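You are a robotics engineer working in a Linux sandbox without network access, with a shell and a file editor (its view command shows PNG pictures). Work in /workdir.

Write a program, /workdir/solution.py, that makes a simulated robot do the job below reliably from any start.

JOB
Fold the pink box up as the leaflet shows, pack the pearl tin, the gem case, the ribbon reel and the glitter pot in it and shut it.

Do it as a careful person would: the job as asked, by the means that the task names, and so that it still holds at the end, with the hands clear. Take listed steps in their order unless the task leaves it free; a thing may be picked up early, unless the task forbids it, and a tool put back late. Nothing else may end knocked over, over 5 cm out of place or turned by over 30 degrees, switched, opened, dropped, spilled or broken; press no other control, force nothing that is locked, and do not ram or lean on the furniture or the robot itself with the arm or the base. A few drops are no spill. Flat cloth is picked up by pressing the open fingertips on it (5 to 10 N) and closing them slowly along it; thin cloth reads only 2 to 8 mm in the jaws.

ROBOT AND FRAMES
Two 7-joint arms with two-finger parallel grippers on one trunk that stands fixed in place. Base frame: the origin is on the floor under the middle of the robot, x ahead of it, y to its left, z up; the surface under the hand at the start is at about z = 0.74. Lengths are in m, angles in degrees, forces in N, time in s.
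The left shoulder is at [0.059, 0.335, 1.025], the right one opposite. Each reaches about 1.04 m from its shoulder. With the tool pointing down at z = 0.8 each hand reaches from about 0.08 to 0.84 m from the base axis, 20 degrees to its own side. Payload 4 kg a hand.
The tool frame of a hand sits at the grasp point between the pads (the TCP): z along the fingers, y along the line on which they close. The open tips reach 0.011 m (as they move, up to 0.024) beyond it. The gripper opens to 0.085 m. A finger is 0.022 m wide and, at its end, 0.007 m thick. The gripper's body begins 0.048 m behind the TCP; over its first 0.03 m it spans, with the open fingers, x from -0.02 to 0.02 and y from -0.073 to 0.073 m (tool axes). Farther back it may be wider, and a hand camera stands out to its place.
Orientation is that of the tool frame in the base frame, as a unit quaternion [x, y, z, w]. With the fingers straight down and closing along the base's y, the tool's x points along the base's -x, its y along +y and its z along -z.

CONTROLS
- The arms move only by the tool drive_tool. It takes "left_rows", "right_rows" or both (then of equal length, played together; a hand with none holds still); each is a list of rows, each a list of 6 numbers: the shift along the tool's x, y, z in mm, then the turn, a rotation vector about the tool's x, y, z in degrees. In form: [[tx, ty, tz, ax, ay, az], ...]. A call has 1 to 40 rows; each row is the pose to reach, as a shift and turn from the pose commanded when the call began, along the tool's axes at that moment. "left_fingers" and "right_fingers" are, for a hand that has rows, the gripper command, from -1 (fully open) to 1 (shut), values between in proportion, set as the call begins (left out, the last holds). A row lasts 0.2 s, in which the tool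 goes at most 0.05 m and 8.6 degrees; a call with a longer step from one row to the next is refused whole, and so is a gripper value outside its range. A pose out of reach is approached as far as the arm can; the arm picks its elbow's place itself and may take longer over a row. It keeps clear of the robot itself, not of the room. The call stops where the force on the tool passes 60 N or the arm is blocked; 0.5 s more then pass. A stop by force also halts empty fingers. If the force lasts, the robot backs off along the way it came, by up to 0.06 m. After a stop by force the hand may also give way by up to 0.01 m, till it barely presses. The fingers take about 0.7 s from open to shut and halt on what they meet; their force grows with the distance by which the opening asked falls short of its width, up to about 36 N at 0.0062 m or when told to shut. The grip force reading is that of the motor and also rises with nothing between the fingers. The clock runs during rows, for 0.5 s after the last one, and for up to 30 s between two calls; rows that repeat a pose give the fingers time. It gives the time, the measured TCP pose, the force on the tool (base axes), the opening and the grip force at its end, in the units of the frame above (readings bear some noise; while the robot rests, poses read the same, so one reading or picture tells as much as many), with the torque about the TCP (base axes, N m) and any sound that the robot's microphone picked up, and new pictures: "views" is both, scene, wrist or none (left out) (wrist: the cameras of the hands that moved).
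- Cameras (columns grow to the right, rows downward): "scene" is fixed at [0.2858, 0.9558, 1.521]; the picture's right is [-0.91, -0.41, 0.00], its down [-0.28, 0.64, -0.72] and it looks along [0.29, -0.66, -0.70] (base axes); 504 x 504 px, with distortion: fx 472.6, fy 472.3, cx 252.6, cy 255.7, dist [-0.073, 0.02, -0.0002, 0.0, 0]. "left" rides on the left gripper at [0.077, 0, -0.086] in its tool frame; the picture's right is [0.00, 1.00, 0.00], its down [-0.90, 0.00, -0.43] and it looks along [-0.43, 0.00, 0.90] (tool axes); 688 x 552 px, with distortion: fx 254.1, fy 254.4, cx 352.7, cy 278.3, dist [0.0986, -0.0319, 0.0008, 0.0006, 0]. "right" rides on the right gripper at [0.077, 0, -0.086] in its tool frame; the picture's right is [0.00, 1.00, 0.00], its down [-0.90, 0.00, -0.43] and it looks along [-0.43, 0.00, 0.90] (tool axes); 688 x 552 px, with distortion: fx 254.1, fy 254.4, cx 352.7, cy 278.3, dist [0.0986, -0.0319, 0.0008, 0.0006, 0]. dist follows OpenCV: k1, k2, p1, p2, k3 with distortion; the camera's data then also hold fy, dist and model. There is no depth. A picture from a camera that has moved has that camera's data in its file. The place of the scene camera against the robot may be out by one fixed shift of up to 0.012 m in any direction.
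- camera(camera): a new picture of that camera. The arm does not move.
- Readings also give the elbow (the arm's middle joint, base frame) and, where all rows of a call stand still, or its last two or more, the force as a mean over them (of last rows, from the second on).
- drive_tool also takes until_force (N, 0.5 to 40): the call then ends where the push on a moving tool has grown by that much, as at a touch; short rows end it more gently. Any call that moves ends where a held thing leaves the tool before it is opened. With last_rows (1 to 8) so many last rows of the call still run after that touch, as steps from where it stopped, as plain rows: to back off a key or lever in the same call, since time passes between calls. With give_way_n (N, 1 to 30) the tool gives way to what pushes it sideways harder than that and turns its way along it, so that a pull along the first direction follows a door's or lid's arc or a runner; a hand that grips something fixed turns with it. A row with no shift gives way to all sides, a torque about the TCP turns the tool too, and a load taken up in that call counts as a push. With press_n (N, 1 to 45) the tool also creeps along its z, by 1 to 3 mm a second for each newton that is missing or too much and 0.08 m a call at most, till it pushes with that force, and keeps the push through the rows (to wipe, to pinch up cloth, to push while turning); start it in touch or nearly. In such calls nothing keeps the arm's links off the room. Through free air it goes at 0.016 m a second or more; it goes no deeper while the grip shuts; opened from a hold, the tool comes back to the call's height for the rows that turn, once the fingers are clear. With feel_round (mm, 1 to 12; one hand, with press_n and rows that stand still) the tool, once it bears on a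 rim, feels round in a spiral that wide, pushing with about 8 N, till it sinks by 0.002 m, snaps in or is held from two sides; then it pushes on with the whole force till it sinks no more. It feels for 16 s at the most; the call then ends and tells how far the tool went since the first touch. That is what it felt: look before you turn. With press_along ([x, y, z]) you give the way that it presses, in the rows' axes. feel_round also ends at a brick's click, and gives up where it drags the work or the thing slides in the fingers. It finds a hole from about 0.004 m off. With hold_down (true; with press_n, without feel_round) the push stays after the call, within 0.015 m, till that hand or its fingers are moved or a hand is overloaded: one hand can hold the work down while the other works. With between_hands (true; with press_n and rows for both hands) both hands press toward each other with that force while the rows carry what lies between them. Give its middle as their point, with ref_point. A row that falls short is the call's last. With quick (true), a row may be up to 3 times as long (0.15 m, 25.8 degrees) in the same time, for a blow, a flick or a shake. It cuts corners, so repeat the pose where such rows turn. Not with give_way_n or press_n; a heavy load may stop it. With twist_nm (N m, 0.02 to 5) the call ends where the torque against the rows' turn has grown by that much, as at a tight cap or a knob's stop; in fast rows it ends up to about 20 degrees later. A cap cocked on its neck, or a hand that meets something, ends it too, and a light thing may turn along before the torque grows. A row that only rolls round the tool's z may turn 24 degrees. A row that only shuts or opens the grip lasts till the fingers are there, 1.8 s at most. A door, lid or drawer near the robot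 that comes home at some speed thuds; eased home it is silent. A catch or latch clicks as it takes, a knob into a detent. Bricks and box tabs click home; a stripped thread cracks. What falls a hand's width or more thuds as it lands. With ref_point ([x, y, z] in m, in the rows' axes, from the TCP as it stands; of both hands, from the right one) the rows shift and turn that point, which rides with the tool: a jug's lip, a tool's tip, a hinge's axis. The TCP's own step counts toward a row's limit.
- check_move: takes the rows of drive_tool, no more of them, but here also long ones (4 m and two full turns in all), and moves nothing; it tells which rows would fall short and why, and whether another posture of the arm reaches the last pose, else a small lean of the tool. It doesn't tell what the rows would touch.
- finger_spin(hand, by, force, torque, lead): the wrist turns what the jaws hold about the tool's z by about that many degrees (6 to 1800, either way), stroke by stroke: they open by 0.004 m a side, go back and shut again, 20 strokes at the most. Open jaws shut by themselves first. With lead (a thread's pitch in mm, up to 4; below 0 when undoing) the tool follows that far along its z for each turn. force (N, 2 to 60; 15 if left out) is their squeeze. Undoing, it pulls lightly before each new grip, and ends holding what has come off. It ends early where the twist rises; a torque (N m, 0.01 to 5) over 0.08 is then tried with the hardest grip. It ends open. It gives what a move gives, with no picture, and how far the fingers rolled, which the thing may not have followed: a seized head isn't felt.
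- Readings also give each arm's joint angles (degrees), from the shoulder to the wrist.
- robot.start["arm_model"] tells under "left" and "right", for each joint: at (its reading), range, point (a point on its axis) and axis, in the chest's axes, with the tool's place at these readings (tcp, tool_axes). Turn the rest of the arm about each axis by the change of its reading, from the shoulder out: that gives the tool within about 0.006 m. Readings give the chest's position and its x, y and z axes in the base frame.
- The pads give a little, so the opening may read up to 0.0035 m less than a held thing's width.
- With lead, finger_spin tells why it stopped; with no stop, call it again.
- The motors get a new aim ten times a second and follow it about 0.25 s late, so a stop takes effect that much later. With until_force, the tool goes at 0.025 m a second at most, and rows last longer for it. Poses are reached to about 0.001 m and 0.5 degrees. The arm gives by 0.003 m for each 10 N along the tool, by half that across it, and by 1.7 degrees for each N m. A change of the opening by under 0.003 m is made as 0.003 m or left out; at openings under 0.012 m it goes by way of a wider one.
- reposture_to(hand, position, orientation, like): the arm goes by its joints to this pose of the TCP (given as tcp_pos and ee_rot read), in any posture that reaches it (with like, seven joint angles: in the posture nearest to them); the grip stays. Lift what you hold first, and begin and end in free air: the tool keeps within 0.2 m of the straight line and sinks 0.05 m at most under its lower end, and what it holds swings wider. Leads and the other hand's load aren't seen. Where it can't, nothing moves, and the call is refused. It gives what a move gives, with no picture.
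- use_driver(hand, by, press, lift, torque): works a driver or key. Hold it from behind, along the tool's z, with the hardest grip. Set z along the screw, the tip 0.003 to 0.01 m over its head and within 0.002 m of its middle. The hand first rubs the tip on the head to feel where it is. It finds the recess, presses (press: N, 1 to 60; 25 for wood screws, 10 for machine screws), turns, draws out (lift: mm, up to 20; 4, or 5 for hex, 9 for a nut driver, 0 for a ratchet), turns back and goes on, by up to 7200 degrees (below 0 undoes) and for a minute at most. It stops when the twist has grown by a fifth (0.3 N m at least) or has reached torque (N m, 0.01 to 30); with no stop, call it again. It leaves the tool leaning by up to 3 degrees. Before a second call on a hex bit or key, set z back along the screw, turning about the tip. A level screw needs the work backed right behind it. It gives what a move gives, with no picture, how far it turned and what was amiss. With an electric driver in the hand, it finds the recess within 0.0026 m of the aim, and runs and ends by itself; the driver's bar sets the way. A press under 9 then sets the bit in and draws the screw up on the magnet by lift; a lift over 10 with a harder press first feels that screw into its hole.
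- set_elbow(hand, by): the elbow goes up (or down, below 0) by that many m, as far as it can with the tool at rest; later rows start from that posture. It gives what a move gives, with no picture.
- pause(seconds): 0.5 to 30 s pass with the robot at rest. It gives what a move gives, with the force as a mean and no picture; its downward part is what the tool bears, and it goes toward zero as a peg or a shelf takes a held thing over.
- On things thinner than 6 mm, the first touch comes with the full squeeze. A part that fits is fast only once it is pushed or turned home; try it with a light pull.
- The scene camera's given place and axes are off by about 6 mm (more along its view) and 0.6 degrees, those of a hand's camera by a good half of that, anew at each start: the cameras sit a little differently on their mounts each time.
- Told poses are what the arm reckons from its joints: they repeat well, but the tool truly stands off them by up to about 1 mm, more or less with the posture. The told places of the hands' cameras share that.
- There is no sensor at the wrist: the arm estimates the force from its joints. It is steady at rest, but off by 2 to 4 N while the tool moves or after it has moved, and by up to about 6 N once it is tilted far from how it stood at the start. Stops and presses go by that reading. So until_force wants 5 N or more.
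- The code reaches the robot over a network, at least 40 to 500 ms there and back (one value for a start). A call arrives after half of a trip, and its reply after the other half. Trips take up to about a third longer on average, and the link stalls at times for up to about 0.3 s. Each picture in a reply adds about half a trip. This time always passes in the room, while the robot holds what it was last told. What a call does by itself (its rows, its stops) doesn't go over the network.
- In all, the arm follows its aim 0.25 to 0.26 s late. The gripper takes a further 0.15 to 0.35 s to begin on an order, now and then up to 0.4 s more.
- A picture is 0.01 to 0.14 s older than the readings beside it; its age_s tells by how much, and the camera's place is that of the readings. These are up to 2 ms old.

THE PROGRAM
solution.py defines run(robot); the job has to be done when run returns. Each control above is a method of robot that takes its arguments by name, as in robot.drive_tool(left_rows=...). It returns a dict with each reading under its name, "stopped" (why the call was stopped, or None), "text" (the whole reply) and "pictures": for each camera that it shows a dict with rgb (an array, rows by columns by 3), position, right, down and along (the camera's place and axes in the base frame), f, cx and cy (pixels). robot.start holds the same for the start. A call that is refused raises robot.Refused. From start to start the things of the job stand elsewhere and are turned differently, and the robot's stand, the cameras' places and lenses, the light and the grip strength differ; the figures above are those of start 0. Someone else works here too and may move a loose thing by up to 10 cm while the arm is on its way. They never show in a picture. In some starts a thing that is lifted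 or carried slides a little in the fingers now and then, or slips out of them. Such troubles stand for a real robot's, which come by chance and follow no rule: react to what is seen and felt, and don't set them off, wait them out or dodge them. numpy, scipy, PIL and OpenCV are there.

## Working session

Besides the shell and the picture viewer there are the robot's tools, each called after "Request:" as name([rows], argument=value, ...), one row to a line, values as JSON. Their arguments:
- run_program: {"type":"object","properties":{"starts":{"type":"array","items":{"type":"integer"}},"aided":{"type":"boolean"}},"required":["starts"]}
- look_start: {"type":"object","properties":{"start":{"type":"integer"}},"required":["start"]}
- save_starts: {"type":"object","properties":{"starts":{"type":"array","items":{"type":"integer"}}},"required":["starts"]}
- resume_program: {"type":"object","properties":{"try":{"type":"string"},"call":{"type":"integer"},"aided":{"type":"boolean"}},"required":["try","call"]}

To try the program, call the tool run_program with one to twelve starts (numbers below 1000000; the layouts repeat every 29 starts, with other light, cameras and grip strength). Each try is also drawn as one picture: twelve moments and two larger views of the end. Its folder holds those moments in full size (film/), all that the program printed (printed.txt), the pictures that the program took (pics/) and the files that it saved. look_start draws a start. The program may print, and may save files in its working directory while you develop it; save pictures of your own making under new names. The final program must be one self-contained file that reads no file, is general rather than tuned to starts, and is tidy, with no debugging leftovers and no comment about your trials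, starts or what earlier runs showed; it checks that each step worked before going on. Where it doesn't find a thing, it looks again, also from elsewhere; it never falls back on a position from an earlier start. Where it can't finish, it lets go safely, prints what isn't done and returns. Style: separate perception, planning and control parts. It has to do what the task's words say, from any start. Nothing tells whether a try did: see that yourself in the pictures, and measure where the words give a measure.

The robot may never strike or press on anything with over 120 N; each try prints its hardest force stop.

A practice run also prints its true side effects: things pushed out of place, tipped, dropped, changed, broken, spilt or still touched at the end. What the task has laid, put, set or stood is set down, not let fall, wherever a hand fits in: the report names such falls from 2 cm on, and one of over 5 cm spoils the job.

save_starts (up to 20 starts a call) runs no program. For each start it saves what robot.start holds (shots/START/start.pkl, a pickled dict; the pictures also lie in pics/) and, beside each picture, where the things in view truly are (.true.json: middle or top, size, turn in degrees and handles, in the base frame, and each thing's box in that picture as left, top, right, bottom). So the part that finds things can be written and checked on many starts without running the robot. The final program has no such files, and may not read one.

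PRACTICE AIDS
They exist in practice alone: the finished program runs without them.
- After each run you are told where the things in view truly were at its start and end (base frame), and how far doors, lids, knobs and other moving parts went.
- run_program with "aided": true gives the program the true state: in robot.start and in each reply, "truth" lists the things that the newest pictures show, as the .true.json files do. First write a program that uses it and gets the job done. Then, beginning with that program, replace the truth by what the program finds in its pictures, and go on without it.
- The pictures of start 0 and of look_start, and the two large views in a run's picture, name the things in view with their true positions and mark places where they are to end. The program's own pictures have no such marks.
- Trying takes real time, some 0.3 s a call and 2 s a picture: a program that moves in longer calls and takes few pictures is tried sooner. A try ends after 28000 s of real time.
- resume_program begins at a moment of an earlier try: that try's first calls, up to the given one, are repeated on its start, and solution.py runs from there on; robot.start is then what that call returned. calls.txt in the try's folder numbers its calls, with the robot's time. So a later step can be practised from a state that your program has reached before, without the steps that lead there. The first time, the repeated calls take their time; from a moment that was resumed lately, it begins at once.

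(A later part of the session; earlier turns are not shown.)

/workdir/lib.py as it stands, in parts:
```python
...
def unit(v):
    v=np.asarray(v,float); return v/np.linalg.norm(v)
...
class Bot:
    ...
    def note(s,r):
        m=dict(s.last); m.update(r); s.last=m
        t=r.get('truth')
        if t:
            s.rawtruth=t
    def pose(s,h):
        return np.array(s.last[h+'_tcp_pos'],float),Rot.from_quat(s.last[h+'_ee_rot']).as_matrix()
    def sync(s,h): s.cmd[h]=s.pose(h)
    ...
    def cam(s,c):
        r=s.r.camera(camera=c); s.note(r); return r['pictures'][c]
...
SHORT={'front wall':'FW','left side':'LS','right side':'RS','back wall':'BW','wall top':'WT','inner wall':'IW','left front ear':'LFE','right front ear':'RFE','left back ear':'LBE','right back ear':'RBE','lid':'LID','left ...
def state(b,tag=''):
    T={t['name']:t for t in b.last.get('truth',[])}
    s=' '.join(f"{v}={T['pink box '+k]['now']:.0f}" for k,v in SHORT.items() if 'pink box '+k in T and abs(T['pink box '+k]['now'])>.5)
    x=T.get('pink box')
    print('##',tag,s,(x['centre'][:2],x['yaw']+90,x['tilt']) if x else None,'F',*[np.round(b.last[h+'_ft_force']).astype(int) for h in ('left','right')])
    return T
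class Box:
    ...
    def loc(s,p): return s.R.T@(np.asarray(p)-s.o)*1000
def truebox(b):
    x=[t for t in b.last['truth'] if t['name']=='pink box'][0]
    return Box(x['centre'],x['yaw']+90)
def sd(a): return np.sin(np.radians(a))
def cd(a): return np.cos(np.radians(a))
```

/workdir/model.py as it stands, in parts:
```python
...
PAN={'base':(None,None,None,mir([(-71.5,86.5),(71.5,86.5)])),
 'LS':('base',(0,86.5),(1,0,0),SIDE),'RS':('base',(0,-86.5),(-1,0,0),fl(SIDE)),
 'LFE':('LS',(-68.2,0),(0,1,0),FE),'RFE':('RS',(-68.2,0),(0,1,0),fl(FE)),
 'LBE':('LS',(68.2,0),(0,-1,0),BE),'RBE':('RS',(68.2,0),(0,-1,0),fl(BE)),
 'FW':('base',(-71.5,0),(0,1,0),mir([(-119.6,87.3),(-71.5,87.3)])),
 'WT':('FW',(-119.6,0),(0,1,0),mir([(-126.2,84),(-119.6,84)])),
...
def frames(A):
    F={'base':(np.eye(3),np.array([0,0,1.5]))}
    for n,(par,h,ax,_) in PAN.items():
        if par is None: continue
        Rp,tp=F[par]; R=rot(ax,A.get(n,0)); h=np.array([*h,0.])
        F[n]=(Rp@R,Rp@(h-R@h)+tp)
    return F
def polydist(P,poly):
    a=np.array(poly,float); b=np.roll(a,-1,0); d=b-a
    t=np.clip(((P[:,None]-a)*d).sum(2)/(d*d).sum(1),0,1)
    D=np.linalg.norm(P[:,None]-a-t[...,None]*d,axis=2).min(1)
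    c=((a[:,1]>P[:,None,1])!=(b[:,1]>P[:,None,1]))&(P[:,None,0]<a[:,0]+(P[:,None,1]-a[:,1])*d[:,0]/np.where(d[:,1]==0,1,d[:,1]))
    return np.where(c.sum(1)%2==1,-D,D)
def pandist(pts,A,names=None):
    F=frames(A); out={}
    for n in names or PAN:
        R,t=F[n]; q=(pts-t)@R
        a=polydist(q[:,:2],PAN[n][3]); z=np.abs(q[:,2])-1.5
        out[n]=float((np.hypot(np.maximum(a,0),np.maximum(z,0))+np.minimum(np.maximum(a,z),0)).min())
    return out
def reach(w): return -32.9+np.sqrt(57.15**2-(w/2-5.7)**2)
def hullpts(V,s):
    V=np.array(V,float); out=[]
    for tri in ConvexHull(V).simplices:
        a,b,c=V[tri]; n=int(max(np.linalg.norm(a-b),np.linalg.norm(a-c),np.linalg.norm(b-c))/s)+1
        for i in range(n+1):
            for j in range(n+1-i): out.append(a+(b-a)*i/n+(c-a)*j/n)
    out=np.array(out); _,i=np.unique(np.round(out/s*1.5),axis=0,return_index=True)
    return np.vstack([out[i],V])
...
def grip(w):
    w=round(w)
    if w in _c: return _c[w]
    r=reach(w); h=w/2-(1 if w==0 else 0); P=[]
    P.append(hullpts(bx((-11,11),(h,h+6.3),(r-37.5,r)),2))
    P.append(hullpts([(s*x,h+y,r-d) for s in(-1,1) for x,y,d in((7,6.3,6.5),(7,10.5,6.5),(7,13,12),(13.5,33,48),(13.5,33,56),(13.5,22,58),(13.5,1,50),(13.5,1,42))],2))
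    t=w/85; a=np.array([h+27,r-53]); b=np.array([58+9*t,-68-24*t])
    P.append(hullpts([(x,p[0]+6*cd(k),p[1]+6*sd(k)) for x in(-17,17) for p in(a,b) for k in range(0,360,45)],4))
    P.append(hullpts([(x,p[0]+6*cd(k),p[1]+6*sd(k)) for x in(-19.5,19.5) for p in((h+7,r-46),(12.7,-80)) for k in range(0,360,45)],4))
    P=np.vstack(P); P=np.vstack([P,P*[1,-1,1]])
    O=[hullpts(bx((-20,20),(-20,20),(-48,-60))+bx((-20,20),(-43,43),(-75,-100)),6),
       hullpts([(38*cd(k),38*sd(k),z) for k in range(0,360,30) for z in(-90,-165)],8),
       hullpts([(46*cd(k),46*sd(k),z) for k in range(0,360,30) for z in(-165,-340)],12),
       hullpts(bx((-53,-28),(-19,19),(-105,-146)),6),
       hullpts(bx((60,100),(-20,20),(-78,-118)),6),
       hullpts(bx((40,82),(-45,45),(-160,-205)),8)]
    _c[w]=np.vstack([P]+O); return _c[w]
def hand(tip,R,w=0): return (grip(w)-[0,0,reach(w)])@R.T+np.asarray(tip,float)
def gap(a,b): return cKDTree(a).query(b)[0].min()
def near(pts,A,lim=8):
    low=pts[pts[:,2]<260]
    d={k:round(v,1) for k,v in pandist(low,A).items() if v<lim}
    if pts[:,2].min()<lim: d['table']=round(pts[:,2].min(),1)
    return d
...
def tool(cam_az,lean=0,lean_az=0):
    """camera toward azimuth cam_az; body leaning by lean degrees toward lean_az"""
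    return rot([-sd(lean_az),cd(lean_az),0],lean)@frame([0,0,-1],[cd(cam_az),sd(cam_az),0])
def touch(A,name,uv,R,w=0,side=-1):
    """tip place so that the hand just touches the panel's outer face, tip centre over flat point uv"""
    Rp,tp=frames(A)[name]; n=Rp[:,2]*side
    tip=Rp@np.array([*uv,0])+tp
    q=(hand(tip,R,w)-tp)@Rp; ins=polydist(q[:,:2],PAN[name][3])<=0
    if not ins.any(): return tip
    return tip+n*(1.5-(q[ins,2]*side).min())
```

View /workdir/tmp/a.png

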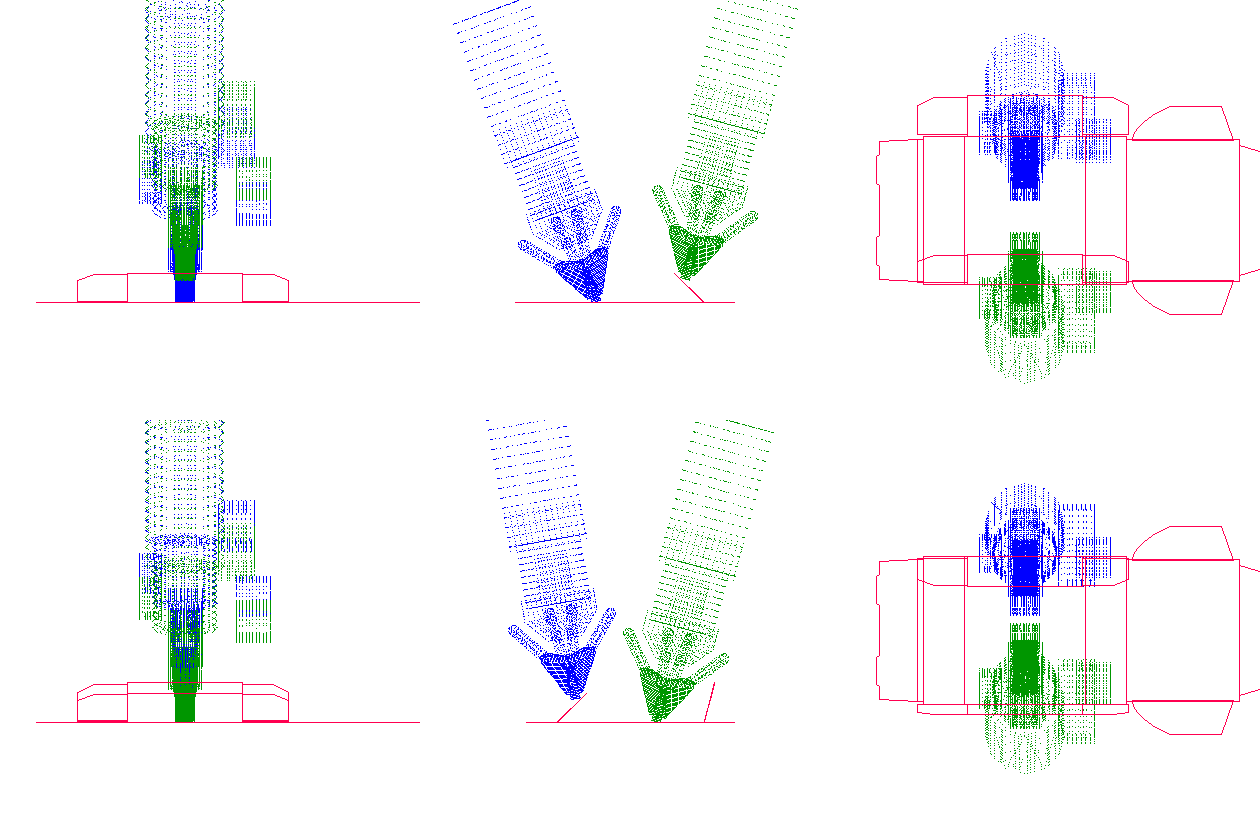

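```bash
cd /workdir; cat > ops.py <<'E'
from lib import *
from model import tool,reach,touch,near,hand,gap
OTHER={'left':'right','right':'left'}
def fing(w): return 1-2*w/85
class W:
    def __init__(s,robot,B=None):
        s.b=Bot(robot); s.r=robot; s.B=B or truebox(s.b); s.w={h:round(s.b.last[h+'_grip_width']*1000) for h in OTHER}
    def retrue(s):
        T={t['name']:t for t in s.b.last['truth']}
        x=T['pink box']; deg=x['yaw']+90
        ax=[np.array(T[n]['axis'])*k for n,k in(('pink box left side',1),('pink box right side',-1)) if n in T]
        if ax: deg=(deg+np.degrees(np.arctan2(ax[0][1],ax[0][0])))/2
        s.B=Box(x['centre'],deg)
    def T(s,h,xyz,R,w=None):
        R=s.B.R@R; return s.B.P(*xyz)-R[:,2]*reach(s.w[h] if w is None else w)/1000,R
    def tip(s,h):
        p,R=s.b.pose(h); return s.B.loc(p+R[:,2]*reach(s.w[h])/1000)
    def go(s,h,pts,w=None,**kw):
        if w is not None: s.w[h]=w; kw[h[0]+'f']=fing(w)
        return s.b.go(**{h:[s.T(h,p,R) for p,R in pts]},**kw)
    def up(s,h,z=130,**kw):
        p,R=s.b.cmd[h]; q=p.copy(); q[2]=max(p[2],.74+z/1000+.024); s.b.go(**{h:(q,R)},**kw)
    def hold(s,h,xy,R,w=0,n=35,z=4.5):
        s.go(h,[((*xy,90),R),((*xy,z+3),R)],w=w)
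        s.b.go(**{h:[s.b.cmd[h]]*4},press_n=n,press_along=list(s.b.cmd[h][1].T@[0,0,-1]),hold_down=True)
    def release(s,h,z=110):
        s.b.sync(h); p,R=s.b.cmd[h]
        s.b.go(**{h:(p+[0,0,.025],R)},step=.015); s.b.sync(h); s.up(h,z)
    def wait(s,t):
        while t>0: s.b.note(s.r.pause(seconds=min(t,30))); t-=30
    def st(s,tag=''): return state(s.b,tag)
    def F(s,h): return s.B.R.T@np.array(s.b.last[h+'_ft_force'])
def spin(w):
    w.b.go(left=[(np.array([.45,.3,1.0]),tool(a)) for a in(180,270,360)],right=[(np.array([.45,-.15,1.0]),tool(a)) for a in(180,90,0)],lf=1,rf=1)
    w.w={'left':0,'right':0}
def side(w,s,top=135,dwell=30):
    P='left' if s>0 else 'right'; H=OTHER[P]; N='LS' if s>0 else 'RS'
    R0=tool(0)
    w.go(P,[((0,s*160,110),R0)])
    w.hold(H,(0,-s*35),tool(0,17,-s*90))
    w.go(P,[((0,s*148,15),R0),((0,s*146,-.6),R0)],step=.03)
    def arc(a,d=10): return (0,s*(86.5+(48.5-d)*cd(a)+5),-.6+(48.5-d*.6)*sd(a)),R0
    w.go(P,[arc(0)],step=.004); w.st('edge')
    w.go(P,[arc(a) for a in range(4,53,4)]); w.st('lift')
    w.go(P,[((0,s*150,38),R0),((0,s*150,10),tool(0,10,s*90))],step=.02); w.st('free')
    R=tool(0,20,s*90)
    path=[((0,s*130,10),R)]+[(touch({N:a},N,(0,s*122),R),R) for a in list(range(60,top,10))+[top]]
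    w.go(P,path,step=.02); w.st('over')
    w.wait(dwell); w.st('dwelt')
    w.go(P,path[::-1][1:-1]+[((0,s*140,30),R),((0,s*150,110),R0)],step=.02); w.st('free')
    w.release(H)
E
cat > solution.py <<'E'
import sys; sys.path.insert(0,'/workdir')
from ops import *
def run(robot):
    w=W(robot); w.retrue(); spin(w)
    side(w,-1,135,30)
    w.retrue()
    side(w,1,135,120)
    w.b.cam('right'); w.b.cam('left');w.st()
E
```

```text
(no output)
```

Request:
run_program(starts=[9], aided=true)

```text
start 9: the program ran to its end; ended at 210 s after 31 calls; force stops 0; side effects: none; picture: runs/012_start9/film.png
truly, at the start (base frame, m): pink box middle [0.382, 0.194, 0.741], turned -94.0 degrees; pearl tin middle [0.371, -0.152, 0.754], turned 153.0 degrees; pink box inside top [0.383, 0.194, 0.743], turned -94.0 degrees; gem case middle [0.296, -0.114, 0.754], turned 153.0 degrees; ribbon reel middle [0.409, -0.078, 0.754], turned 153.0 degrees; glitter pot middle [0.335, -0.039, 0.754], turned 153.0 degrees; pink box back wall middle [0.477, 0.187, 0.741], turned to -0.0 degrees (shut 90.0, open 0.0); pink box left back ear middle [0.484, 0.298, 0.741], turned to 0.0 degrees (shut 90.0, open 0.0); pink box lid middle [0.567, 0.181, 0.741], turned to 0.0 degrees (shut 90.0, open 0.0); pink box left lid wing middle [0.577, 0.281, 0.741], turned to 0.0 degrees (shut 90.0, open 0.0); pink box left side middle [0.389, 0.304, 0.741], turned to 0.0 degrees (shut 90.0, open 0.0); pink box right back ear middle [0.469, 0.077, 0.741], turned to 0.0 degrees (shut 90.0, open 0.0); pink box right lid wing middle [0.564, 0.081, 0.741], turned to 0.0 degrees (shut 90.0, open 0.0); pink box lid flap middle [0.653, 0.175, 0.741], turned to 0.0 degrees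 (shut 90.0, open 0.0); pink box right side middle [0.374, 0.083, 0.741], turned to 0.0 degrees (shut 90.0, open 0.0); supplies tray middle [0.353, -0.096, 0.745], turned 153.0 degrees
truly, at the end (base frame, m): pink box middle [0.383, 0.196, 0.741], turned -94.0 degrees; pearl tin middle [0.371, -0.152, 0.754], turned 153.0 degrees; pink box inside top [0.385, 0.196, 0.743], turned -94.0 degrees; gem case middle [0.296, -0.114, 0.754], turned 153.0 degrees; ribbon reel middle [0.409, -0.078, 0.754], turned 153.0 degrees; glitter pot middle [0.335, -0.039, 0.754], turned 153.0 degrees; pink box left side middle [0.389, 0.286, 0.765], turned to 80.5 degrees (shut 90.0, open 0.0); pink box right side middle [0.377, 0.099, 0.763], turned to 63.2 degrees (shut 90.0, open 0.0); pink box left back ear middle [0.484, 0.281, 0.765], turned to -1.3 degrees (shut 90.0, open 0.0); pink box left front ear middle [0.292, 0.293, 0.765], turned to -1.3 degrees (shut 90.0, open 0.0); pink box right back ear middle [0.472, 0.093, 0.763], turned to 0.0 degrees (shut 90.0, open 0.0); pink box right front ear middle [0.28, 0.105, 0.763], turned to -0.0 degrees (shut 90.0, open 0.0); pink box front wall middle [0.287, 0.202, 0.742], turned to 0.0 degrees (shut 90.0, open 0.0); pink box back wall middle [0.479, 0.19, 0.742], turned to 0.0 degrees (shut 90.0, open 0.0); pink box wall top middle [0.26, 0.204, 0.742], turned to -0.0 degrees (shut 90.0, open 0.0); pink box inner wall middle [0.233, 0.206, 0.742], turned to -0.0 degrees (shut 90.0, open 0.0)
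truly, parts that move: pink box back wall turns from 90 (shut) to 0 (open) degrees: -0 at the start, -0 to 0.2 on the way, 0 at the end; pink box left back ear turns from 90 (shut) to 0 (open) degrees: 0 at the start, -2 to 0.1 on the way, -1.3 at the end; pink box lid turns from 90 (shut) to 0 (open) degrees: 0 at the start, 0 to 0 on the way, 0 at the end; pink box left lid wing turns from 90 (shut) to 0 (open) degrees: 0 at the start, 0 to 0 on the way, 0 at the end; pink box left side turns from 90 (shut) to 0 (open) degrees: 0 at the start, 0 to 135.3 on the way, 80.5 at the end; pink box right back ear turns from 90 (shut) to 0 (open) degrees: 0 at the start, 0 to 0.1 on the way, 0 at the end; pink box right lid wing turns from 90 (shut) to 0 (open) degrees: 0 at the start, 0 to 0 on the way, 0 at the end; pink box lid flap turns from 90 (shut) to 0 (open) degrees: 0 at the start, 0 to 0 on the way, 0 at the end
t=16.2 right p=[0.3725 0.0547 0.7637] err=[-0.4 -9.6  0.3] aerr=1.4 F=[-1.6, -14.0, 4.2] w=0.0 q=[ 44  47 -11  94  13  41 -67]
## edge  ([0.382, 0.194], -4.0, 0) F [-5  3 36] [ -2 -14   4]
t=19.6 right p=[0.3737 0.0719 0.7993] err=[-0.3 -7.2  2.4] aerr=1.1 F=[-3.1, -14.9, 6.5] w=0.0 q=[ 45  45 -12  90  12  47 -66]
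## lift RS=49 ([0.382, 0.194], -4.0, 0) F [-5  4 36] [ -3 -15   6]
## free RS=20 ([0.382, 0.194], -4.0, 0) F [-5  4 36] [-1  0 -1]
## over RS=132 ([0.382, 0.194], -4.0, 0) F [-5  4 36] [ 1 -2  2]
## dwelt RS=132 ([0.382, 0.194], -4.0, 0) F [-4  3 36] [ 1 -2  1]
## free RS=63 ([0.382, 0.194], -4.0, 0) F [-4  3 37] [-1 -3 -2]
t=61.0 left p=[0.385  0.2362 0.778 ] err=[ -0.7  -0.3 -12.3] aerr=0.4 F=[-0.6, 0.6, 0.2] w=0.0 q=[-10  35 -15 128 -25  20  26]
t=71.5 left p=[0.3918 0.3332 0.7639] err=[0.7 9.5 0.5] aerr=1.1 F=[1.2, 23.6, 4.1] w=0.0 q=[  2  34   2 128  -1  18   4]
## edge RS=63 ([0.383, 0.196], -4.0, 0) F [ 1 24  4] [ -5 -10  35]
t=74.9 left p=[0.3908 0.3145 0.8013] err=[0.8 5.6 4.4] aerr=0.7 F=[-1.6, 15.9, 12.6] w=0.0 q=[  5  28   2 127  -1  25   2]
## lift LS=53 RS=63 ([0.383, 0.196], -4.0, 0) F [-2 16 13] [ -5 -10  35]
## free LS=23 RS=63 ([0.383, 0.196], -4.0, 0) F [-1  1  1] [ -5 -10  34]
## over LS=134 RS=63 ([0.383, 0.196], -4.0, 0) F [2 6 2] [ -5 -10  34]
## dwelt LS=135 RS=63 LFE=-2 LBE=-2 ([0.384, 0.198], -4.0, 0) F [2 6 3] [-3 -7 34]
## free LS=80 RS=63 LFE=-1 LBE=-1 ([0.385, 0.198], -4.0, 0) F [-2  1  0] [-2 -7 34]
t=208.0 right p=[0.3796 0.1527 0.7683] err=[ -3.1  -3.5 -21.9] aerr=1.2 F=[-0.6, 0.6, -1.3] w=0.0 q=[ 40  49 -18  94  10  24 -63]
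##  LS=80 RS=63 LFE=-1 LBE=-1 ([0.383, 0.196], -4.0, 0) F [-1  1  0] [ 0 -2 -2]
```

```bash
cd /workdir; python3 - <<'E'
s=open('ops.py').read()
s=s.replace("p+[0,0,.025],R)},step=.015)","p+[0,0,.04],R)},step=.02)")
s+='''
from model import frames
def angles(w):
    return {v:t['now'] for t in w.b.last['truth'] for k,v in SHORT.items() if t['name']=='pink box '+k}
def earpath(s,e,sa,R,top,r=40,z=7):
    """e=-1 front, +1 back"""
    S='LS' if s>0 else 'RS'; N=S[0]+('F' if e<0 else 'B')+'E'; out=[]
    for a in list(range(0,top,15))+[top]:
        A={S:sa,N:a}; Rp,tp=frames(A)[N]
        p=Rp@np.array([e*(68.2+r),s*92,0])+tp; p[2]=z
        n=-Rp[:,2]; nh=unit(n*[1,1,0])
        for d in np.arange(45,-10,-.5):
            from model import pandist
            if pandist(hand(p+nh*d,R)[:9000][::1],A,[N])[N]<=0: break
        out.append(p+nh*d)
    return out
def ear(w,s,e,top=165,dwell=10,sa=None):
    P='left' if s>0 else 'right'; H=OTHER[P]
    sa=sa or angles(w)['LS' if s>0 else 'RS']
    R=tool(0,0,-s*90)
    path=earpath(s,e,sa,R,top)
    print(np.round(path[0]),np.round(path[-1]))
    st=path[0]+[0,s*8,0]
    w.go(P,[((st[0],st[1],110),R)])
    w.hold(H,(-e*35,-s*35),tool(0,17,-s*90),n=25)
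    w.go(P,[(st,R)]+[(p,R) for p in path],step=.02); w.st('over')
    w.wait(dwell)
    w.go(P,[(p,R) for p in path[::-1][1:5]]+[(path[-6]+[0,0,100],R)],step=.02); w.st('free')
    w.release(H)
'''
open('ops.py','w').write(s)
s=open('model.py').read()
s+='''
def slide(A,name,p,u,R,w=0,far=60):
    """least shift of the tip from p along u that keeps the hand on the outer side of the panel"""
    Rp,tp=frames(A)[name]; H=hand(p,R,w); H=H[np.linalg.norm(H-p,axis=1)<130]
    q=(H-tp)@Rp; v=np.asarray(u)@Rp
    d=(-1.5-q[:,2])/v[2]; hit=q[:,:2]+d[:,None]*v[:2]
    ok=(polydist(hit,PAN[name][3])<=0)&(d<far)
    return p+np.asarray(u)*d[ok].max()
'''
open('model.py','w').write(s)
s=open('ops.py').read()
a=s.index("        for d in np.arange(45"); b=s.index("    return out\ndef ear(")
s=s[:a]+"        out.append(slide(A,N,p,nh,R))\n"+s[b:]
s=s.replace("from model import frames","from model import frames,slide")
open('ops.py','w').write(s)
E
python3 -c "
from ops import *
for sa in (63,80):
  R=tool(0)
  p=earpath(-1,-1,sa,R,165); print(np.round(p).tolist())
  print([near(hand(q,R),{'RS':sa,'RFE':a},3) for q,a in zip(p,range(0,166,15))][-3:], gap(hand(p[-1],R),hand((35,35,4),tool(0,17,90))),gap(hand(p[6],R),hand((35,35,4),tool(0,17,90))))
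"
cat > solution.py <<'E'
import sys; sys.path.insert(0,'/workdir')
from ops import *
def run(robot):
    w=W(robot); w.retrue()
    ear(w,-1,-1); w.retrue()
    ear(w,1,-1)
    w.b.cam('right'); w.b.cam('left');w.st()
E
```

```text
[[-108.0, -134.0, 7.0], [-121.0, -125.0, 7.0], [-127.0, -109.0, 7.0], [-124.0, -88.0, 7.0], [-117.0, -73.0, 7.0], [-104.0, -61.0, 7.0], [-89.0, -53.0, 7.0], [-79.0, -50.0, 7.0], [-68.0, -48.0, 7.0], [-55.0, -50.0, 7.0], [-44.0, -56.0, 7.0], [-34.0, -66.0, 7.0]]
[{'RFE': -0.0}, {'RFE': 0.0}, {'RFE': 0.0}] 35.107209937554636 34.835439331354706
[[-108.0, -124.0, 7.0], [-117.0, -115.0, 7.0], [-122.0, -100.0, 7.0], [-120.0, -83.0, 7.0], [-111.0, -67.0, 7.0], [-102.0, -56.0, 7.0], [-89.0, -48.0, 7.0], [-79.0, -44.0, 7.0], [-69.0, -41.0, 7.0], [-59.0, -41.0, 7.0], [-47.0, -44.0, 7.0], [-36.0, -54.0, 7.0]]
[{'RFE': 0.0}, {'RFE': -0.0}, {'RFE': 0.0}] 34.54419474978572 29.683504018089682
```

Request:
resume_program(try="012_start9", call=31, aided=true)

```text
start 9: the program ran to its end; ended at 264 s after 18 calls; force stops 0; side effects: none; picture: runs/013_start9/film.png
truly, at the start (base frame, m): pink box middle [0.382, 0.194, 0.741], turned -94.0 degrees; pearl tin middle [0.371, -0.152, 0.754], turned 153.0 degrees; pink box inside top [0.383, 0.194, 0.743], turned -94.0 degrees; gem case middle [0.296, -0.114, 0.754], turned 153.0 degrees; ribbon reel middle [0.409, -0.078, 0.754], turned 153.0 degrees; glitter pot middle [0.335, -0.039, 0.754], turned 153.0 degrees; pink box back wall middle [0.477, 0.187, 0.741], turned to -0.0 degrees (shut 90.0, open 0.0); pink box left back ear middle [0.484, 0.298, 0.741], turned to 0.0 degrees (shut 90.0, open 0.0); pink box lid middle [0.567, 0.181, 0.741], turned to 0.0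 degrees (shut 90.0, open 0.0); pink box left lid wing middle [0.577, 0.281, 0.741], turned to 0.0 degrees (shut 90.0, open 0.0); pink box left side middle [0.389, 0.304, 0.741], turned to 0.0 degrees (shut 90.0, open 0.0); pink box right back ear middle [0.469, 0.077, 0.741], turned to 0.0 degrees (shut 90.0, open 0.0); pink box right lid wing middle [0.564, 0.081, 0.741], turned to 0.0 degrees (shut 90.0, open 0.0); pink box lid flap middle [0.653, 0.175, 0.741], turned to 0.0 degrees (shut 90.0, open 0.0); pink box right side middle [0.374, 0.083, 0.741], turned to 0.0 degrees (shut 90.0, open 0.0); supplies tray middle [0.353, -0.096, 0.745], turned 153.0 degrees
truly, at the end (base frame, m): pink box middle [0.384, 0.197, 0.741], turned -93.0 degrees; pink box inside top [0.386, 0.197, 0.743], turned -93.0 degrees; gem case middle [0.296, -0.114, 0.754], turned 153.0 degrees; ribbon reel middle [0.409, -0.078, 0.754], turned 153.0 degrees; glitter pot middle [0.335, -0.039, 0.754], turned 153.0 degrees; pink box left front ear middle [0.292, 0.294, 0.765], turned to -1.2 degrees (shut 90.0, open 0.0); pink box left side middle [0.39, 0.288, 0.765], turned to 80.4 degrees (shut 90.0, open 0.0); pink box front wall middle [0.289, 0.203, 0.742], turned to 0.0 degrees (shut 90.0, open 0.0); pink box wall top middle [0.261, 0.205, 0.742], turned to -0.0 degrees (shut 90.0, open 0.0); pink box right side middle [0.379, 0.106, 0.765], turned to 78.7 degrees (shut 90.0, open 0.0); pink box inner wall middle [0.234, 0.207, 0.742], turned to -0.0 degrees (shut 90.0, open 0.0); pink box right back ear middle [0.474, 0.101, 0.765], turned to 0.0 degrees (shut 90.0, open 0.0); pink box right front ear middle [0.319, 0.138, 0.771], turned to 103.1 degrees (shut 90.0, open 0.0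); pink box back wall middle [0.48, 0.192, 0.742], turned to 0.0 degrees (shut 90.0, open 0.0); pink box left back ear middle [0.485, 0.283, 0.765], turned to -1.3 degrees (shut 90.0, open 0.0); pink box lid middle [0.57, 0.186, 0.742], turned to -0.0 degrees (shut 90.0, open 0.0)
truly, parts that move: pink box back wall turns from 90 (shut) to 0 (open) degrees: -0 at the start, -0 to 0.2 on the way, 0 at the end; pink box left back ear turns from 90 (shut) to 0 (open) degrees: 0 at the start, -2 to 0.1 on the way, -1.3 at the end; pink box lid turns from 90 (shut) to 0 (open) degrees: 0 at the start, 0 to 0 on the way, -0 at the end; pink box left lid wing turns from 90 (shut) to 0 (open) degrees: 0 at the start, 0 to 0 on the way, 0 at the end; pink box left side turns from 90 (shut) to 0 (open) degrees: 0 at the start, 0 to 135.3 on the way, 80.4 at the end; pink box right back ear turns from 90 (shut) to 0 (open) degrees: 0 at the start, 0 to 0.1 on the way, 0 at the end; pink box right lid wing turns from 90 (shut) to 0 (open) degrees: 0 at the start, 0 to 0 on the way, 0 at the end; pink box lid flap turns from 90 (shut) to 0 (open) degrees: 0 at the start, 0 to 0 on the way, 0 at the end
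[-108. -134.    7.] [-34. -66.   7.]
## over LS=80 RS=89 LFE=-1 RFE=172 LBE=-1 ([0.383, 0.196], -4.0, 0) F [-3  4 24] [-2  1  2]
## free LS=80 RS=79 LFE=-1 RFE=103 LBE=-1 ([0.383, 0.196], -4.0, 0) F [-3  4 23] [ 0  0 -1]
t=235.4 left p=[0.4201 0.2355 0.7961] err=[-1.  -0.3 -9.7] aerr=0.3 F=[-0.5, 2.9, -0.7] w=0.0 q=[-13  35 -18 121 -14  27  14]
[-108.  123.    7.] [-36.  53.   7.]
t=248.8 left p=[0.2847 0.3254 0.7718] err=[-65.8  73.7   0.8] aerr=0.5 F=[-0.4, 0.3, 1.6] w=0.0 q=[-47  70 -86 145  81  71 -92]
## over LS=80 RS=79 LFE=-1 RFE=103 LBE=-1 ([0.385, 0.198], -4.0, 0) F [0 0 2] [-4 -8 24]
t=260.6 left p=[0.2839 0.3232 0.7723] err=[-13.2  73.6 -98.7] aerr=0.6 F=[-0.9, 0.6, 0.2] w=0.0 q=[-46  70 -86 145  80  71 -93]
## free LS=80 RS=79 LFE=-1 RFE=103 LBE=-1 ([0.385, 0.199], -3.0, 0) F [-1  1  0] [-4 -8 24]
t=261.7 right p=[0.4157 0.1515 0.788 ] err=[ -1.9  -2.8 -17.2] aerr=0.8 F=[0.8, -0.7, -1.9] w=0.0 q=[ 37  49 -19  89   8  30 -58]
##  LS=80 RS=79 LFE=-1 RFE=103 LBE=-1 ([0.384, 0.197], -3.0, 0) F [-1  1  0] [ 1 -1 -2]
```

```bash
cd /workdir; for d in runs/*; do echo $d $(stat -c %y $d/solution.py | cut -c12-19) $(stat -c %y $d/film.png| cut -c12-19) $(tail -1 $d/calls.txt); done; ls -la --time-style=full-iso runs/013_start9/ runs/013_start9/pics | cut -c30-; python3 -c "
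from PIL import Image
import glob
fs=sorted(glob.glob('runs/013_start9/pics/*.png'))[-2:]
W=Image.new('RGB',(688*2,552))
for i,f in enumerate(fs): W.paste(Image.open(f),(i*688,0))
W.save('tmp/a.png')"
```

```text
runs/003_start0 04:23:30 00:00:00 16 18.9 s camera
runs/004_start8 04:26:07 00:00:00 5 9.3 s drive_tool
runs/005_start0 04:27:07 00:00:00 5 8.8 s drive_tool
runs/006_start0 04:28:49 00:00:00 13 27.3 s camera
runs/007_start0 04:30:46 00:00:00 14 18.5 s camera
runs/008_start0 04:32:46 00:00:00 20 35.5 s camera
runs/009_start0 04:35:24 00:00:00 19 37.8 s pause
runs/010_start0 04:38:06 00:00:00 37 135.9 s pause
runs/011_start0 04:42:39 00:00:00 51 168.6 s camera
runs/012_start9 04:55:57 00:00:00 31 210.2 s camera
runs/013_start9 05:03:32 00:00:00 49 263.8 s camera


096 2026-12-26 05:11:13.991536624 +0000 .
096 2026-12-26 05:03:32.607557345 +0000 ..
993 1970-01-01 00:00:00.000000000 +0000 calls.txt
096 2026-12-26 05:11:13.979536625 +0000 film
260 1970-01-01 00:00:00.000000000 +0000 film.png
096 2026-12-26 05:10:58.244382250 +0000 pics
039 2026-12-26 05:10:58.263537331 +0000 printed.txt
193 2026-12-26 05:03:32.618965916 +0000 solution.py



96 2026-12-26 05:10:58.244382250 +0000 .
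96 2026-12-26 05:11:13.991536624 +0000 ..
77 1970-01-01 00:00:00.000000000 +0000 043_left.json
07 1970-01-01 00:00:00.000000000 +0000 043_left.png
80 1970-01-01 00:00:00.000000000 +0000 064_right.json
54 1970-01-01 00:00:00.000000000 +0000 064_right.png
79 1970-01-01 00:00:00.000000000 +0000 065_left.json
13 1970-01-01 00:00:00.000000000 +0000 065_left.png
```

View /workdir/tmp/a.png

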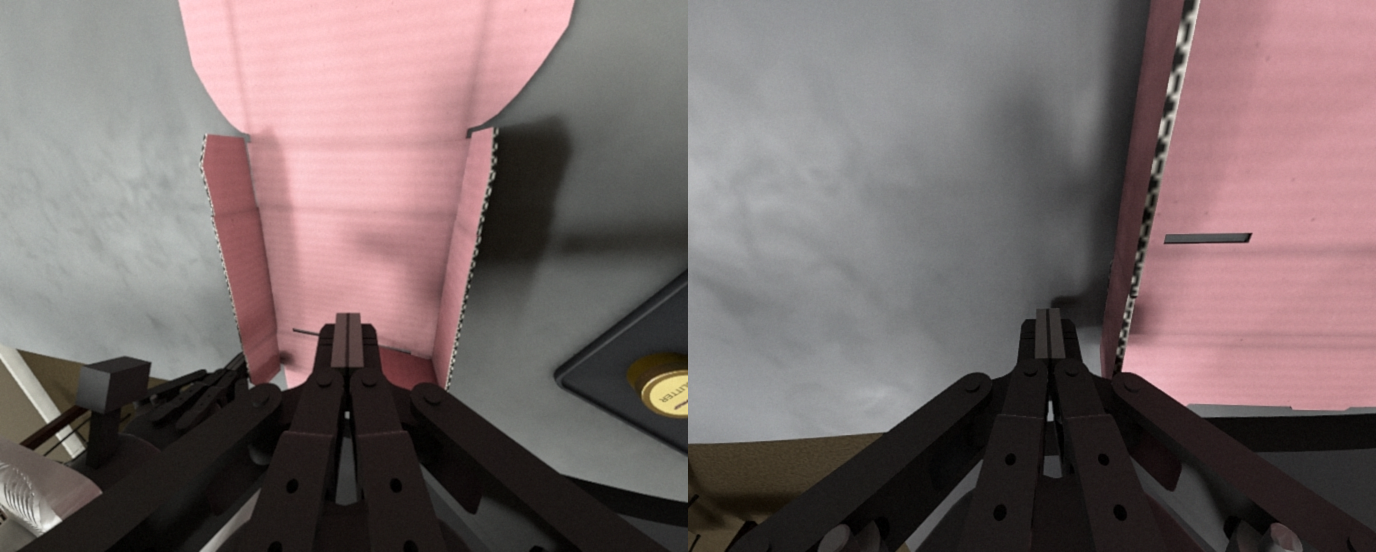

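```bash
cd /workdir; for d in runs/*; do echo $d $(( $(stat -c %Y $d/printed.txt) - $(stat -c %Y $d/solution.py) )) $(( $(stat -c %Y $d) - $(stat -c %Y $d/solution.py) )) $(tail -1 $d/calls.txt); done; uptime; ps aux --sort=-%cpu | head -5
```

```text
runs/003_start0 18 24 16 18.9 s camera
runs/004_start8 12 19 5 9.3 s drive_tool
runs/005_start0 17 55 5 8.8 s drive_tool
runs/006_start0 50 77 13 27.3 s camera
runs/007_start0 40 74 14 18.5 s camera
runs/008_start0 59 81 20 35.5 s camera
runs/009_start0 76 107 19 37.8 s pause
runs/010_start0 215 243 37 135.9 s pause
runs/011_start0 218 253 51 168.6 s camera
runs/012_start9 377 393 31 210.2 s camera
runs/013_start9 446 461 49 263.8 s camera
 05:12:01 up 55 min,  0 users,  load average: 0.00, 0.00, 0.00
USER       PID %CPU %MEM    VSZ   RSS TTY      STAT START   TIME COMMAND
agent     1862  4.7  0.0   5512  2768 ?        S    05:12   0:00 bash /dev/fd/3
root         1  0.3  0.3  65428 13204 ?        S<Ll 04:16   0:12 /process_api --firecracker-init --addr 0.0.0.0:2024 --max-ws-buffer-size 32768 --block-local-connections --log-vsock-port 5002 --control-vsock-port 5001 --listen-vsock-port 2024 --tcp-readiness-only --auth-required
root      1696  0.2  0.0      0     0 ?        I    05:02   0:01 [kdamond.0]
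```

```bash
cd /workdir; python3 - <<'E'
s=open('model.py').read()
old=s[s.index("    P.append(hullpts([(s*x,h+y,r-d)"):s.index("    t=w/85")]
new='''    P.append(hullpts([(s*x,h+y,r-d) for s in(-1,1) for x,y,d in((7,6.3,6.5),(7,10.5,6.5),(7,13,12),(7,13,42),(7,6.3,42))],2))
    P.append(hullpts([(s*x,h+y,r-d) for s in(-1,1) for x,y,d in((13.5,14,41),(13.5,33,48),(13.5,33,56),(13.5,22,58),(13.5,1,50),(13.5,1,41))],2))
'''
open('model.py','w').write(s.replace(old,new))
E
cat > solution.py <<'E'
import sys; sys.path.insert(0,'/workdir')
from ops import *
def run(robot):
    w=W(robot); w.retrue(); s=-1; P='right'; N='RS'
    R=tool(0,10,-90)
    w.go(P,[((0,s*150,110),R)])
    w.hold('left',(0,35),tool(0,17,90),n=20)
    w.go(P,[((0,s*140,35),R)]); w.st()
    for top in (75,90,110,135,135,90):
        path=[(touch({N:a},N,(0,s*122),R),R) for a in list(range(55,top,10))+[top]]
        w.go(P,path,step=.02); w.st(top)
        w.go(P,path[::-1][1:]+[((0,s*140,35),R)],step=.02); w.st('free')
E
```

```text
(no output)
```

Request:
resume_program(try="012_start9", call=31, aided=true)

```text
start 9: the program ran to its end; ended at 245 s after 16 calls; force stops 0; side effects: kit box is still touched; picture: runs/014_start9/film.png
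truly, at the start (base frame, m): pink box middle [0.382, 0.194, 0.741], turned -94.0 degrees; pearl tin middle [0.371, -0.152, 0.754], turned 153.0 degrees; pink box inside top [0.383, 0.194, 0.743], turned -94.0 degrees; gem case middle [0.296, -0.114, 0.754], turned 153.0 degrees; ribbon reel middle [0.409, -0.078, 0.754], turned 153.0 degrees; glitter pot middle [0.335, -0.039, 0.754], turned 153.0 degrees; pink box back wall middle [0.477, 0.187, 0.741], turned to -0.0 degrees (shut 90.0, open 0.0); pink box left back ear middle [0.484, 0.298, 0.741], turned to 0.0 degrees (shut 90.0, open 0.0); pink box lid middle [0.567, 0.181, 0.741], turned to 0.0 degrees (shut 90.0, open 0.0); pink box left lid wing middle [0.577, 0.281, 0.741], turned to 0.0 degrees (shut 90.0, open 0.0); pink box left side middle [0.389, 0.304, 0.741], turned to 0.0 degrees (shut 90.0, open 0.0); pink box right back ear middle [0.469, 0.077, 0.741], turned to 0.0 degrees (shut 90.0, open 0.0); pink box right lid wing middle [0.564, 0.081, 0.741], turned to 0.0 degrees (shut 90.0, open 0.0); pink box lid flap middle [0.653, 0.175, 0.741], turned to 0.0 degrees (shut 90.0, open 0.0); pink box right side middle [0.374, 0.083, 0.741], turned to 0.0 degrees (shut 90.0, open 0.0); supplies tray middle [0.353, -0.096, 0.745], turned 153.0 degrees
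truly, at the end (base frame, m): pink box middle [0.383, 0.196, 0.741], turned -94.0 degrees; pearl tin middle [0.371, -0.152, 0.754], turned 153.0 degrees; pink box inside top [0.385, 0.196, 0.743], turned -94.0 degrees; gem case middle [0.296, -0.114, 0.754], turned 153.0 degrees; ribbon reel middle [0.409, -0.078, 0.754], turned 153.0 degrees; glitter pot middle [0.335, -0.039, 0.754], turned 153.0 degrees; pink box left side middle [0.389, 0.286, 0.765], turned to 80.4 degrees (shut 90.0, open 0.0); pink box right side middle [0.377, 0.105, 0.765], turned to 78.7 degrees (shut 90.0, open 0.0); pink box back wall middle [0.479, 0.19, 0.741], turned to 0.1 degrees (shut 90.0, open 0.0); pink box left back ear middle [0.484, 0.281, 0.765], turned to -1.3 degrees (shut 90.0, open 0.0); pink box front wall middle [0.288, 0.202, 0.742], turned to 0.0 degrees (shut 90.0, open 0.0); pink box left front ear middle [0.292, 0.293, 0.765], turned to -1.2 degrees (shut 90.0, open 0.0); pink box right back ear middle [0.472, 0.099, 0.765], turned to 0.0 degrees (shut 90.0, open 0.0); pink box right front ear middle [0.28, 0.111, 0.765], turned to -0.0 degrees (shut 90.0, open 0.0); pink box wall top middle [0.26, 0.204, 0.742], turned to -0.0 degrees (shut 90.0, open 0.0); pink box inner wall middle [0.233, 0.206, 0.742], turned to -0.0 degrees (shut 90.0, open 0.0)
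truly, parts that move: pink box back wall turns from 90 (shut) to 0 (open) degrees: -0 at the start, -0 to 0.1 on the way, 0.1 at the end; pink box left back ear turns from 90 (shut) to 0 (open) degrees: 0 at the start, -1.3 to 0 on the way, -1.3 at the end; pink box lid turns from 90 (shut) to 0 (open) degrees: 0 at the start, 0 to 0 on the way, 0 at the end; pink box left lid wing turns from 90 (shut) to 0 (open) degrees: 0 at the start, 0 to 0 on the way, 0 at the end; pink box left side turns from 90 (shut) to 0 (open) degrees: 0 at the start, 0 to 80.5 on the way, 80.4 at the end; pink box right back ear turns from 90 (shut) to 0 (open) degrees: 0 at the start, 0 to 0 on the way, 0 at the end; pink box right lid wing turns from 90 (shut) to 0 (open) degrees: 0 at the start, 0 to 0 on the way, 0 at the end; pink box lid flap turns from 90 (shut) to 0 (open) degrees: 0 at the start, 0 to 0 on the way, 0 at the end
##  LS=80 RS=63 LFE=-1 LBE=-1 ([0.383, 0.196], -4.0, 0) F [-2  2 19] [ 0  0 -1]
## 75 LS=80 RS=77 LFE=-1 LBE=-1 ([0.383, 0.196], -4.0, 0) F [-2  2 19] [ 0 -1  0]
## free LS=80 RS=77 LFE=-1 LBE=-1 ([0.383, 0.196], -4.0, 0) F [-2  2 19] [-1  0 -2]
## 90 LS=80 RS=91 LFE=-1 LBE=-1 ([0.383, 0.196], -4.0, 0) F [-2  2 20] [-1  0 -1]
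## free LS=80 RS=78 LFE=-1 LBE=-1 ([0.383, 0.196], -4.0, 0) F [-2  2 19] [-1  0  0]
## 110 LS=80 RS=111 LFE=-1 LBE=-1 ([0.383, 0.196], -4.0, 0) F [-2  2 20] [-1 -3  0]
## free LS=80 RS=78 LFE=-1 LBE=-1 ([0.383, 0.196], -4.0, 0) F [-2  2 19] [ 0 -1 -1]
## 135 LS=80 RS=133 LFE=-1 LBE=-1 ([0.383, 0.196], -4.0, 0) F [-2  2 19] [ 1 -4  0]
## free LS=80 RS=79 LFE=-1 LBE=-1 ([0.383, 0.196], -4.0, 0) F [-2  2 19] [ 0 -1 -1]
## 135 LS=80 RS=133 LFE=-1 LBE=-1 ([0.383, 0.196], -4.0, 0) F [-2  2 19] [ 0 -4 -2]
## free LS=80 RS=79 LFE=-1 LBE=-1 ([0.383, 0.196], -4.0, 0) F [-2  2 19] [0 0 0]
## 90 LS=80 RS=91 LFE=-1 LBE=-1 ([0.383, 0.196], -4.0, 0) F [-2  2 19] [ 0 -3 -2]
## free LS=80 RS=79 LFE=-1 LBE=-1 ([0.383, 0.196], -4.0, 0) F [-2  2 19] [ 1 -2 -1]
```

```bash
cd /workdir; cat >> ops.py <<'E'
def shove(w,h,c,deg,at=(0,0),n=10):
    R=tool(0)
    w.hold(h,at,R,w=70,n=n,z=3)
    B2=Box(c,deg); p0,R0=w.b.cmd[h]
    D=B2.R@w.B.R.T
    w.b.go(**{h:(B2.o+D@(p0-w.B.o),D@R0)},step=.015,turn=5,press_n=n,press_along=[0,0,1])
    w.st('shoved'); w.release(h); w.retrue(); w.go(h,[(w.tip(h),R)],w=0)
E
cat > solution.py <<'E'
import sys; sys.path.insert(0,'/workdir')
from ops import *
def run(robot):
    w=W(robot); w.retrue()
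    w.go('right',[((0,-200,130),tool(0))])
    shove(w,'left',(.48,.17),-8)
    ear(w,-1,-1,155,2); w.retrue()
    ear(w,1,-1,155,2); w.retrue()
    w.b.go(left=[w.T('left',(40,60,120),tool(0,15,0))]*2,right=[w.T('right',(-150,-100,120),tool(90)),w.T('right',(-190,0,60),tool(180))],lf=fing(60)); w.w['left']=60
    w.hold('left',(35,0),tool(0,20,0),w=60,z=5)
    w.b.cam('right'); w.st()
E
```

```text
(no output)
```

Request:
resume_program(try="012_start9", call=31, aided=true)

```text
start 9: the program ran to its end; ended at 269 s after 28 calls; force stops 0; side effects: kit box is still touched; picture: runs/015_start9/film.png
truly, at the start (base frame, m): pink box middle [0.382, 0.194, 0.741], turned -94.0 degrees; pearl tin middle [0.371, -0.152, 0.754], turned 153.0 degrees; pink box inside top [0.383, 0.194, 0.743], turned -94.0 degrees; gem case middle [0.296, -0.114, 0.754], turned 153.0 degrees; ribbon reel middle [0.409, -0.078, 0.754], turned 153.0 degrees; glitter pot middle [0.335, -0.039, 0.754], turned 153.0 degrees; pink box back wall middle [0.477, 0.187, 0.741], turned to -0.0 degrees (shut 90.0, open 0.0); pink box left back ear middle [0.484, 0.298, 0.741], turned to 0.0 degrees (shut 90.0, open 0.0); pink box lid middle [0.567, 0.181, 0.741], turned to 0.0 degrees (shut 90.0, open 0.0); pink box left lid wing middle [0.577, 0.281, 0.741], turned to 0.0 degrees (shut 90.0, open 0.0); pink box left side middle [0.389, 0.304, 0.741], turned to 0.0 degrees (shut 90.0, open 0.0); pink box right back ear middle [0.469, 0.077, 0.741], turned to 0.0 degrees (shut 90.0, open 0.0); pink box right lid wing middle [0.564, 0.081, 0.741], turned to 0.0 degrees (shut 90.0, open 0.0); pink box lid flap middle [0.653, 0.175, 0.741], turned to 0.0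 degrees (shut 90.0, open 0.0); pink box right side middle [0.374, 0.083, 0.741], turned to 0.0 degrees (shut 90.0, open 0.0); supplies tray middle [0.353, -0.096, 0.745], turned 153.0 degrees
truly, at the end (base frame, m): pink box middle [0.459, 0.18, 0.741], turned -95.0 degrees; pearl tin middle [0.371, -0.152, 0.754], turned 153.0 degrees; pink box inside top [0.461, 0.18, 0.743], turned -95.0 degrees; gem case middle [0.296, -0.114, 0.754], turned 153.0 degrees; ribbon reel middle [0.409, -0.078, 0.754], turned 153.0 degrees; glitter pot middle [0.335, -0.039, 0.754], turned 153.0 degrees; pink box back wall middle [0.555, 0.172, 0.741], turned to 0.2 degrees (shut 90.0, open 0.0); pink box inner wall middle [0.31, 0.193, 0.742], turned to -0.0 degrees (shut 90.0, open 0.0); pink box right side middle [0.451, 0.089, 0.765], turned to 78.6 degrees (shut 90.0, open 0.0); pink box left side middle [0.467, 0.27, 0.765], turned to 80.7 degrees (shut 90.0, open 0.0); pink box right back ear middle [0.546, 0.081, 0.765], turned to 0.0 degrees (shut 90.0, open 0.0); pink box left back ear middle [0.562, 0.263, 0.765], turned to -1.2 degrees (shut 90.0, open 0.0); pink box wall top middle [0.336, 0.19, 0.742], turned to 0.0 degrees (shut 90.0, open 0.0); pink box right front ear middle [0.388, 0.123, 0.771], turned to 94.3 degrees (shut 90.0, open 0.0); pink box left front ear middle [0.396, 0.247, 0.77], turned to 89.8 degrees (shut 90.0, open 0.0); pink box front wall middle [0.364, 0.188, 0.742], turned to 0.1 degrees (shut 90.0, open 0.0)
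truly, parts that move: pink box back wall turns from 90 (shut) to 0 (open) degrees: -0 at the start, -0 to 0.2 on the way, 0.2 at the end; pink box left back ear turns from 90 (shut) to 0 (open) degrees: 0 at the start, -1.3 to 0 on the way, -1.2 at the end; pink box lid turns from 90 (shut) to 0 (open) degrees: 0 at the start, -0.1 to 0 on the way, -0.1 at the end; pink box left lid wing turns from 90 (shut) to 0 (open) degrees: 0 at the start, 0 to 0 on the way, 0 at the end; pink box left side turns from 90 (shut) to 0 (open) degrees: 0 at the start, 0 to 93.3 on the way, 80.7 at the end; pink box right back ear turns from 90 (shut) to 0 (open) degrees: 0 at the start, 0 to 0 on the way, 0 at the end; pink box right lid wing turns from 90 (shut) to 0 (open) degrees: 0 at the start, 0 to 0 on the way, 0 at the end; pink box lid flap turns from 90 (shut) to 0 (open) degrees: 0 at the start, 0 to 0 on the way, 0 at the end
## shoved LS=80 RS=64 LFE=-1 LBE=-1 ([0.457, 0.179], -5.0, 0) F [-5  2 10] [0 0 1]
[-108. -120.    7.] [-38. -62.   7.]
## over LS=80 RS=91 LFE=-1 RFE=166 LBE=-1 ([0.458, 0.179], -5.0, 0) F [-5  3 26] [-2 -1  0]
## free LS=80 RS=79 LFE=-1 RFE=94 LBE=-1 ([0.458, 0.179], -5.0, 0) F [-5  3 26] [ 0 -1  0]
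t=238.3 left p=[0.4967 0.2178 0.795 ] err=[ -0.5   0.2 -10.8] aerr=0.3 F=[-0.9, 3.0, -1.0] w=0.0 q=[-10  41 -18 105  -8  36   7]
[-108.  108.    7.] [-38.  58.   7.]
## over LS=93 RS=79 LFE=159 RFE=94 LBE=-1 ([0.459, 0.181], -5.0, 0) F [-2  0  5] [-5 -8 24]
## free LS=81 RS=79 LFE=90 RFE=94 LBE=-1 ([0.46, 0.182], -5.0, 0) F [-1  0  1] [-4 -6 24]
t=256.6 right p=[0.49   0.1346 0.7877] err=[ -1.2  -1.5 -17.4] aerr=1.0 F=[-0.9, -2.4, -1.1] w=0.0 q=[ 31  53 -21  79   8  37 -52]
##  LS=81 RS=79 LFE=90 RFE=94 LBE=-1 ([0.459, 0.18], -5.0, 0) F [-10   2  33] [-1 -1 -1]
```

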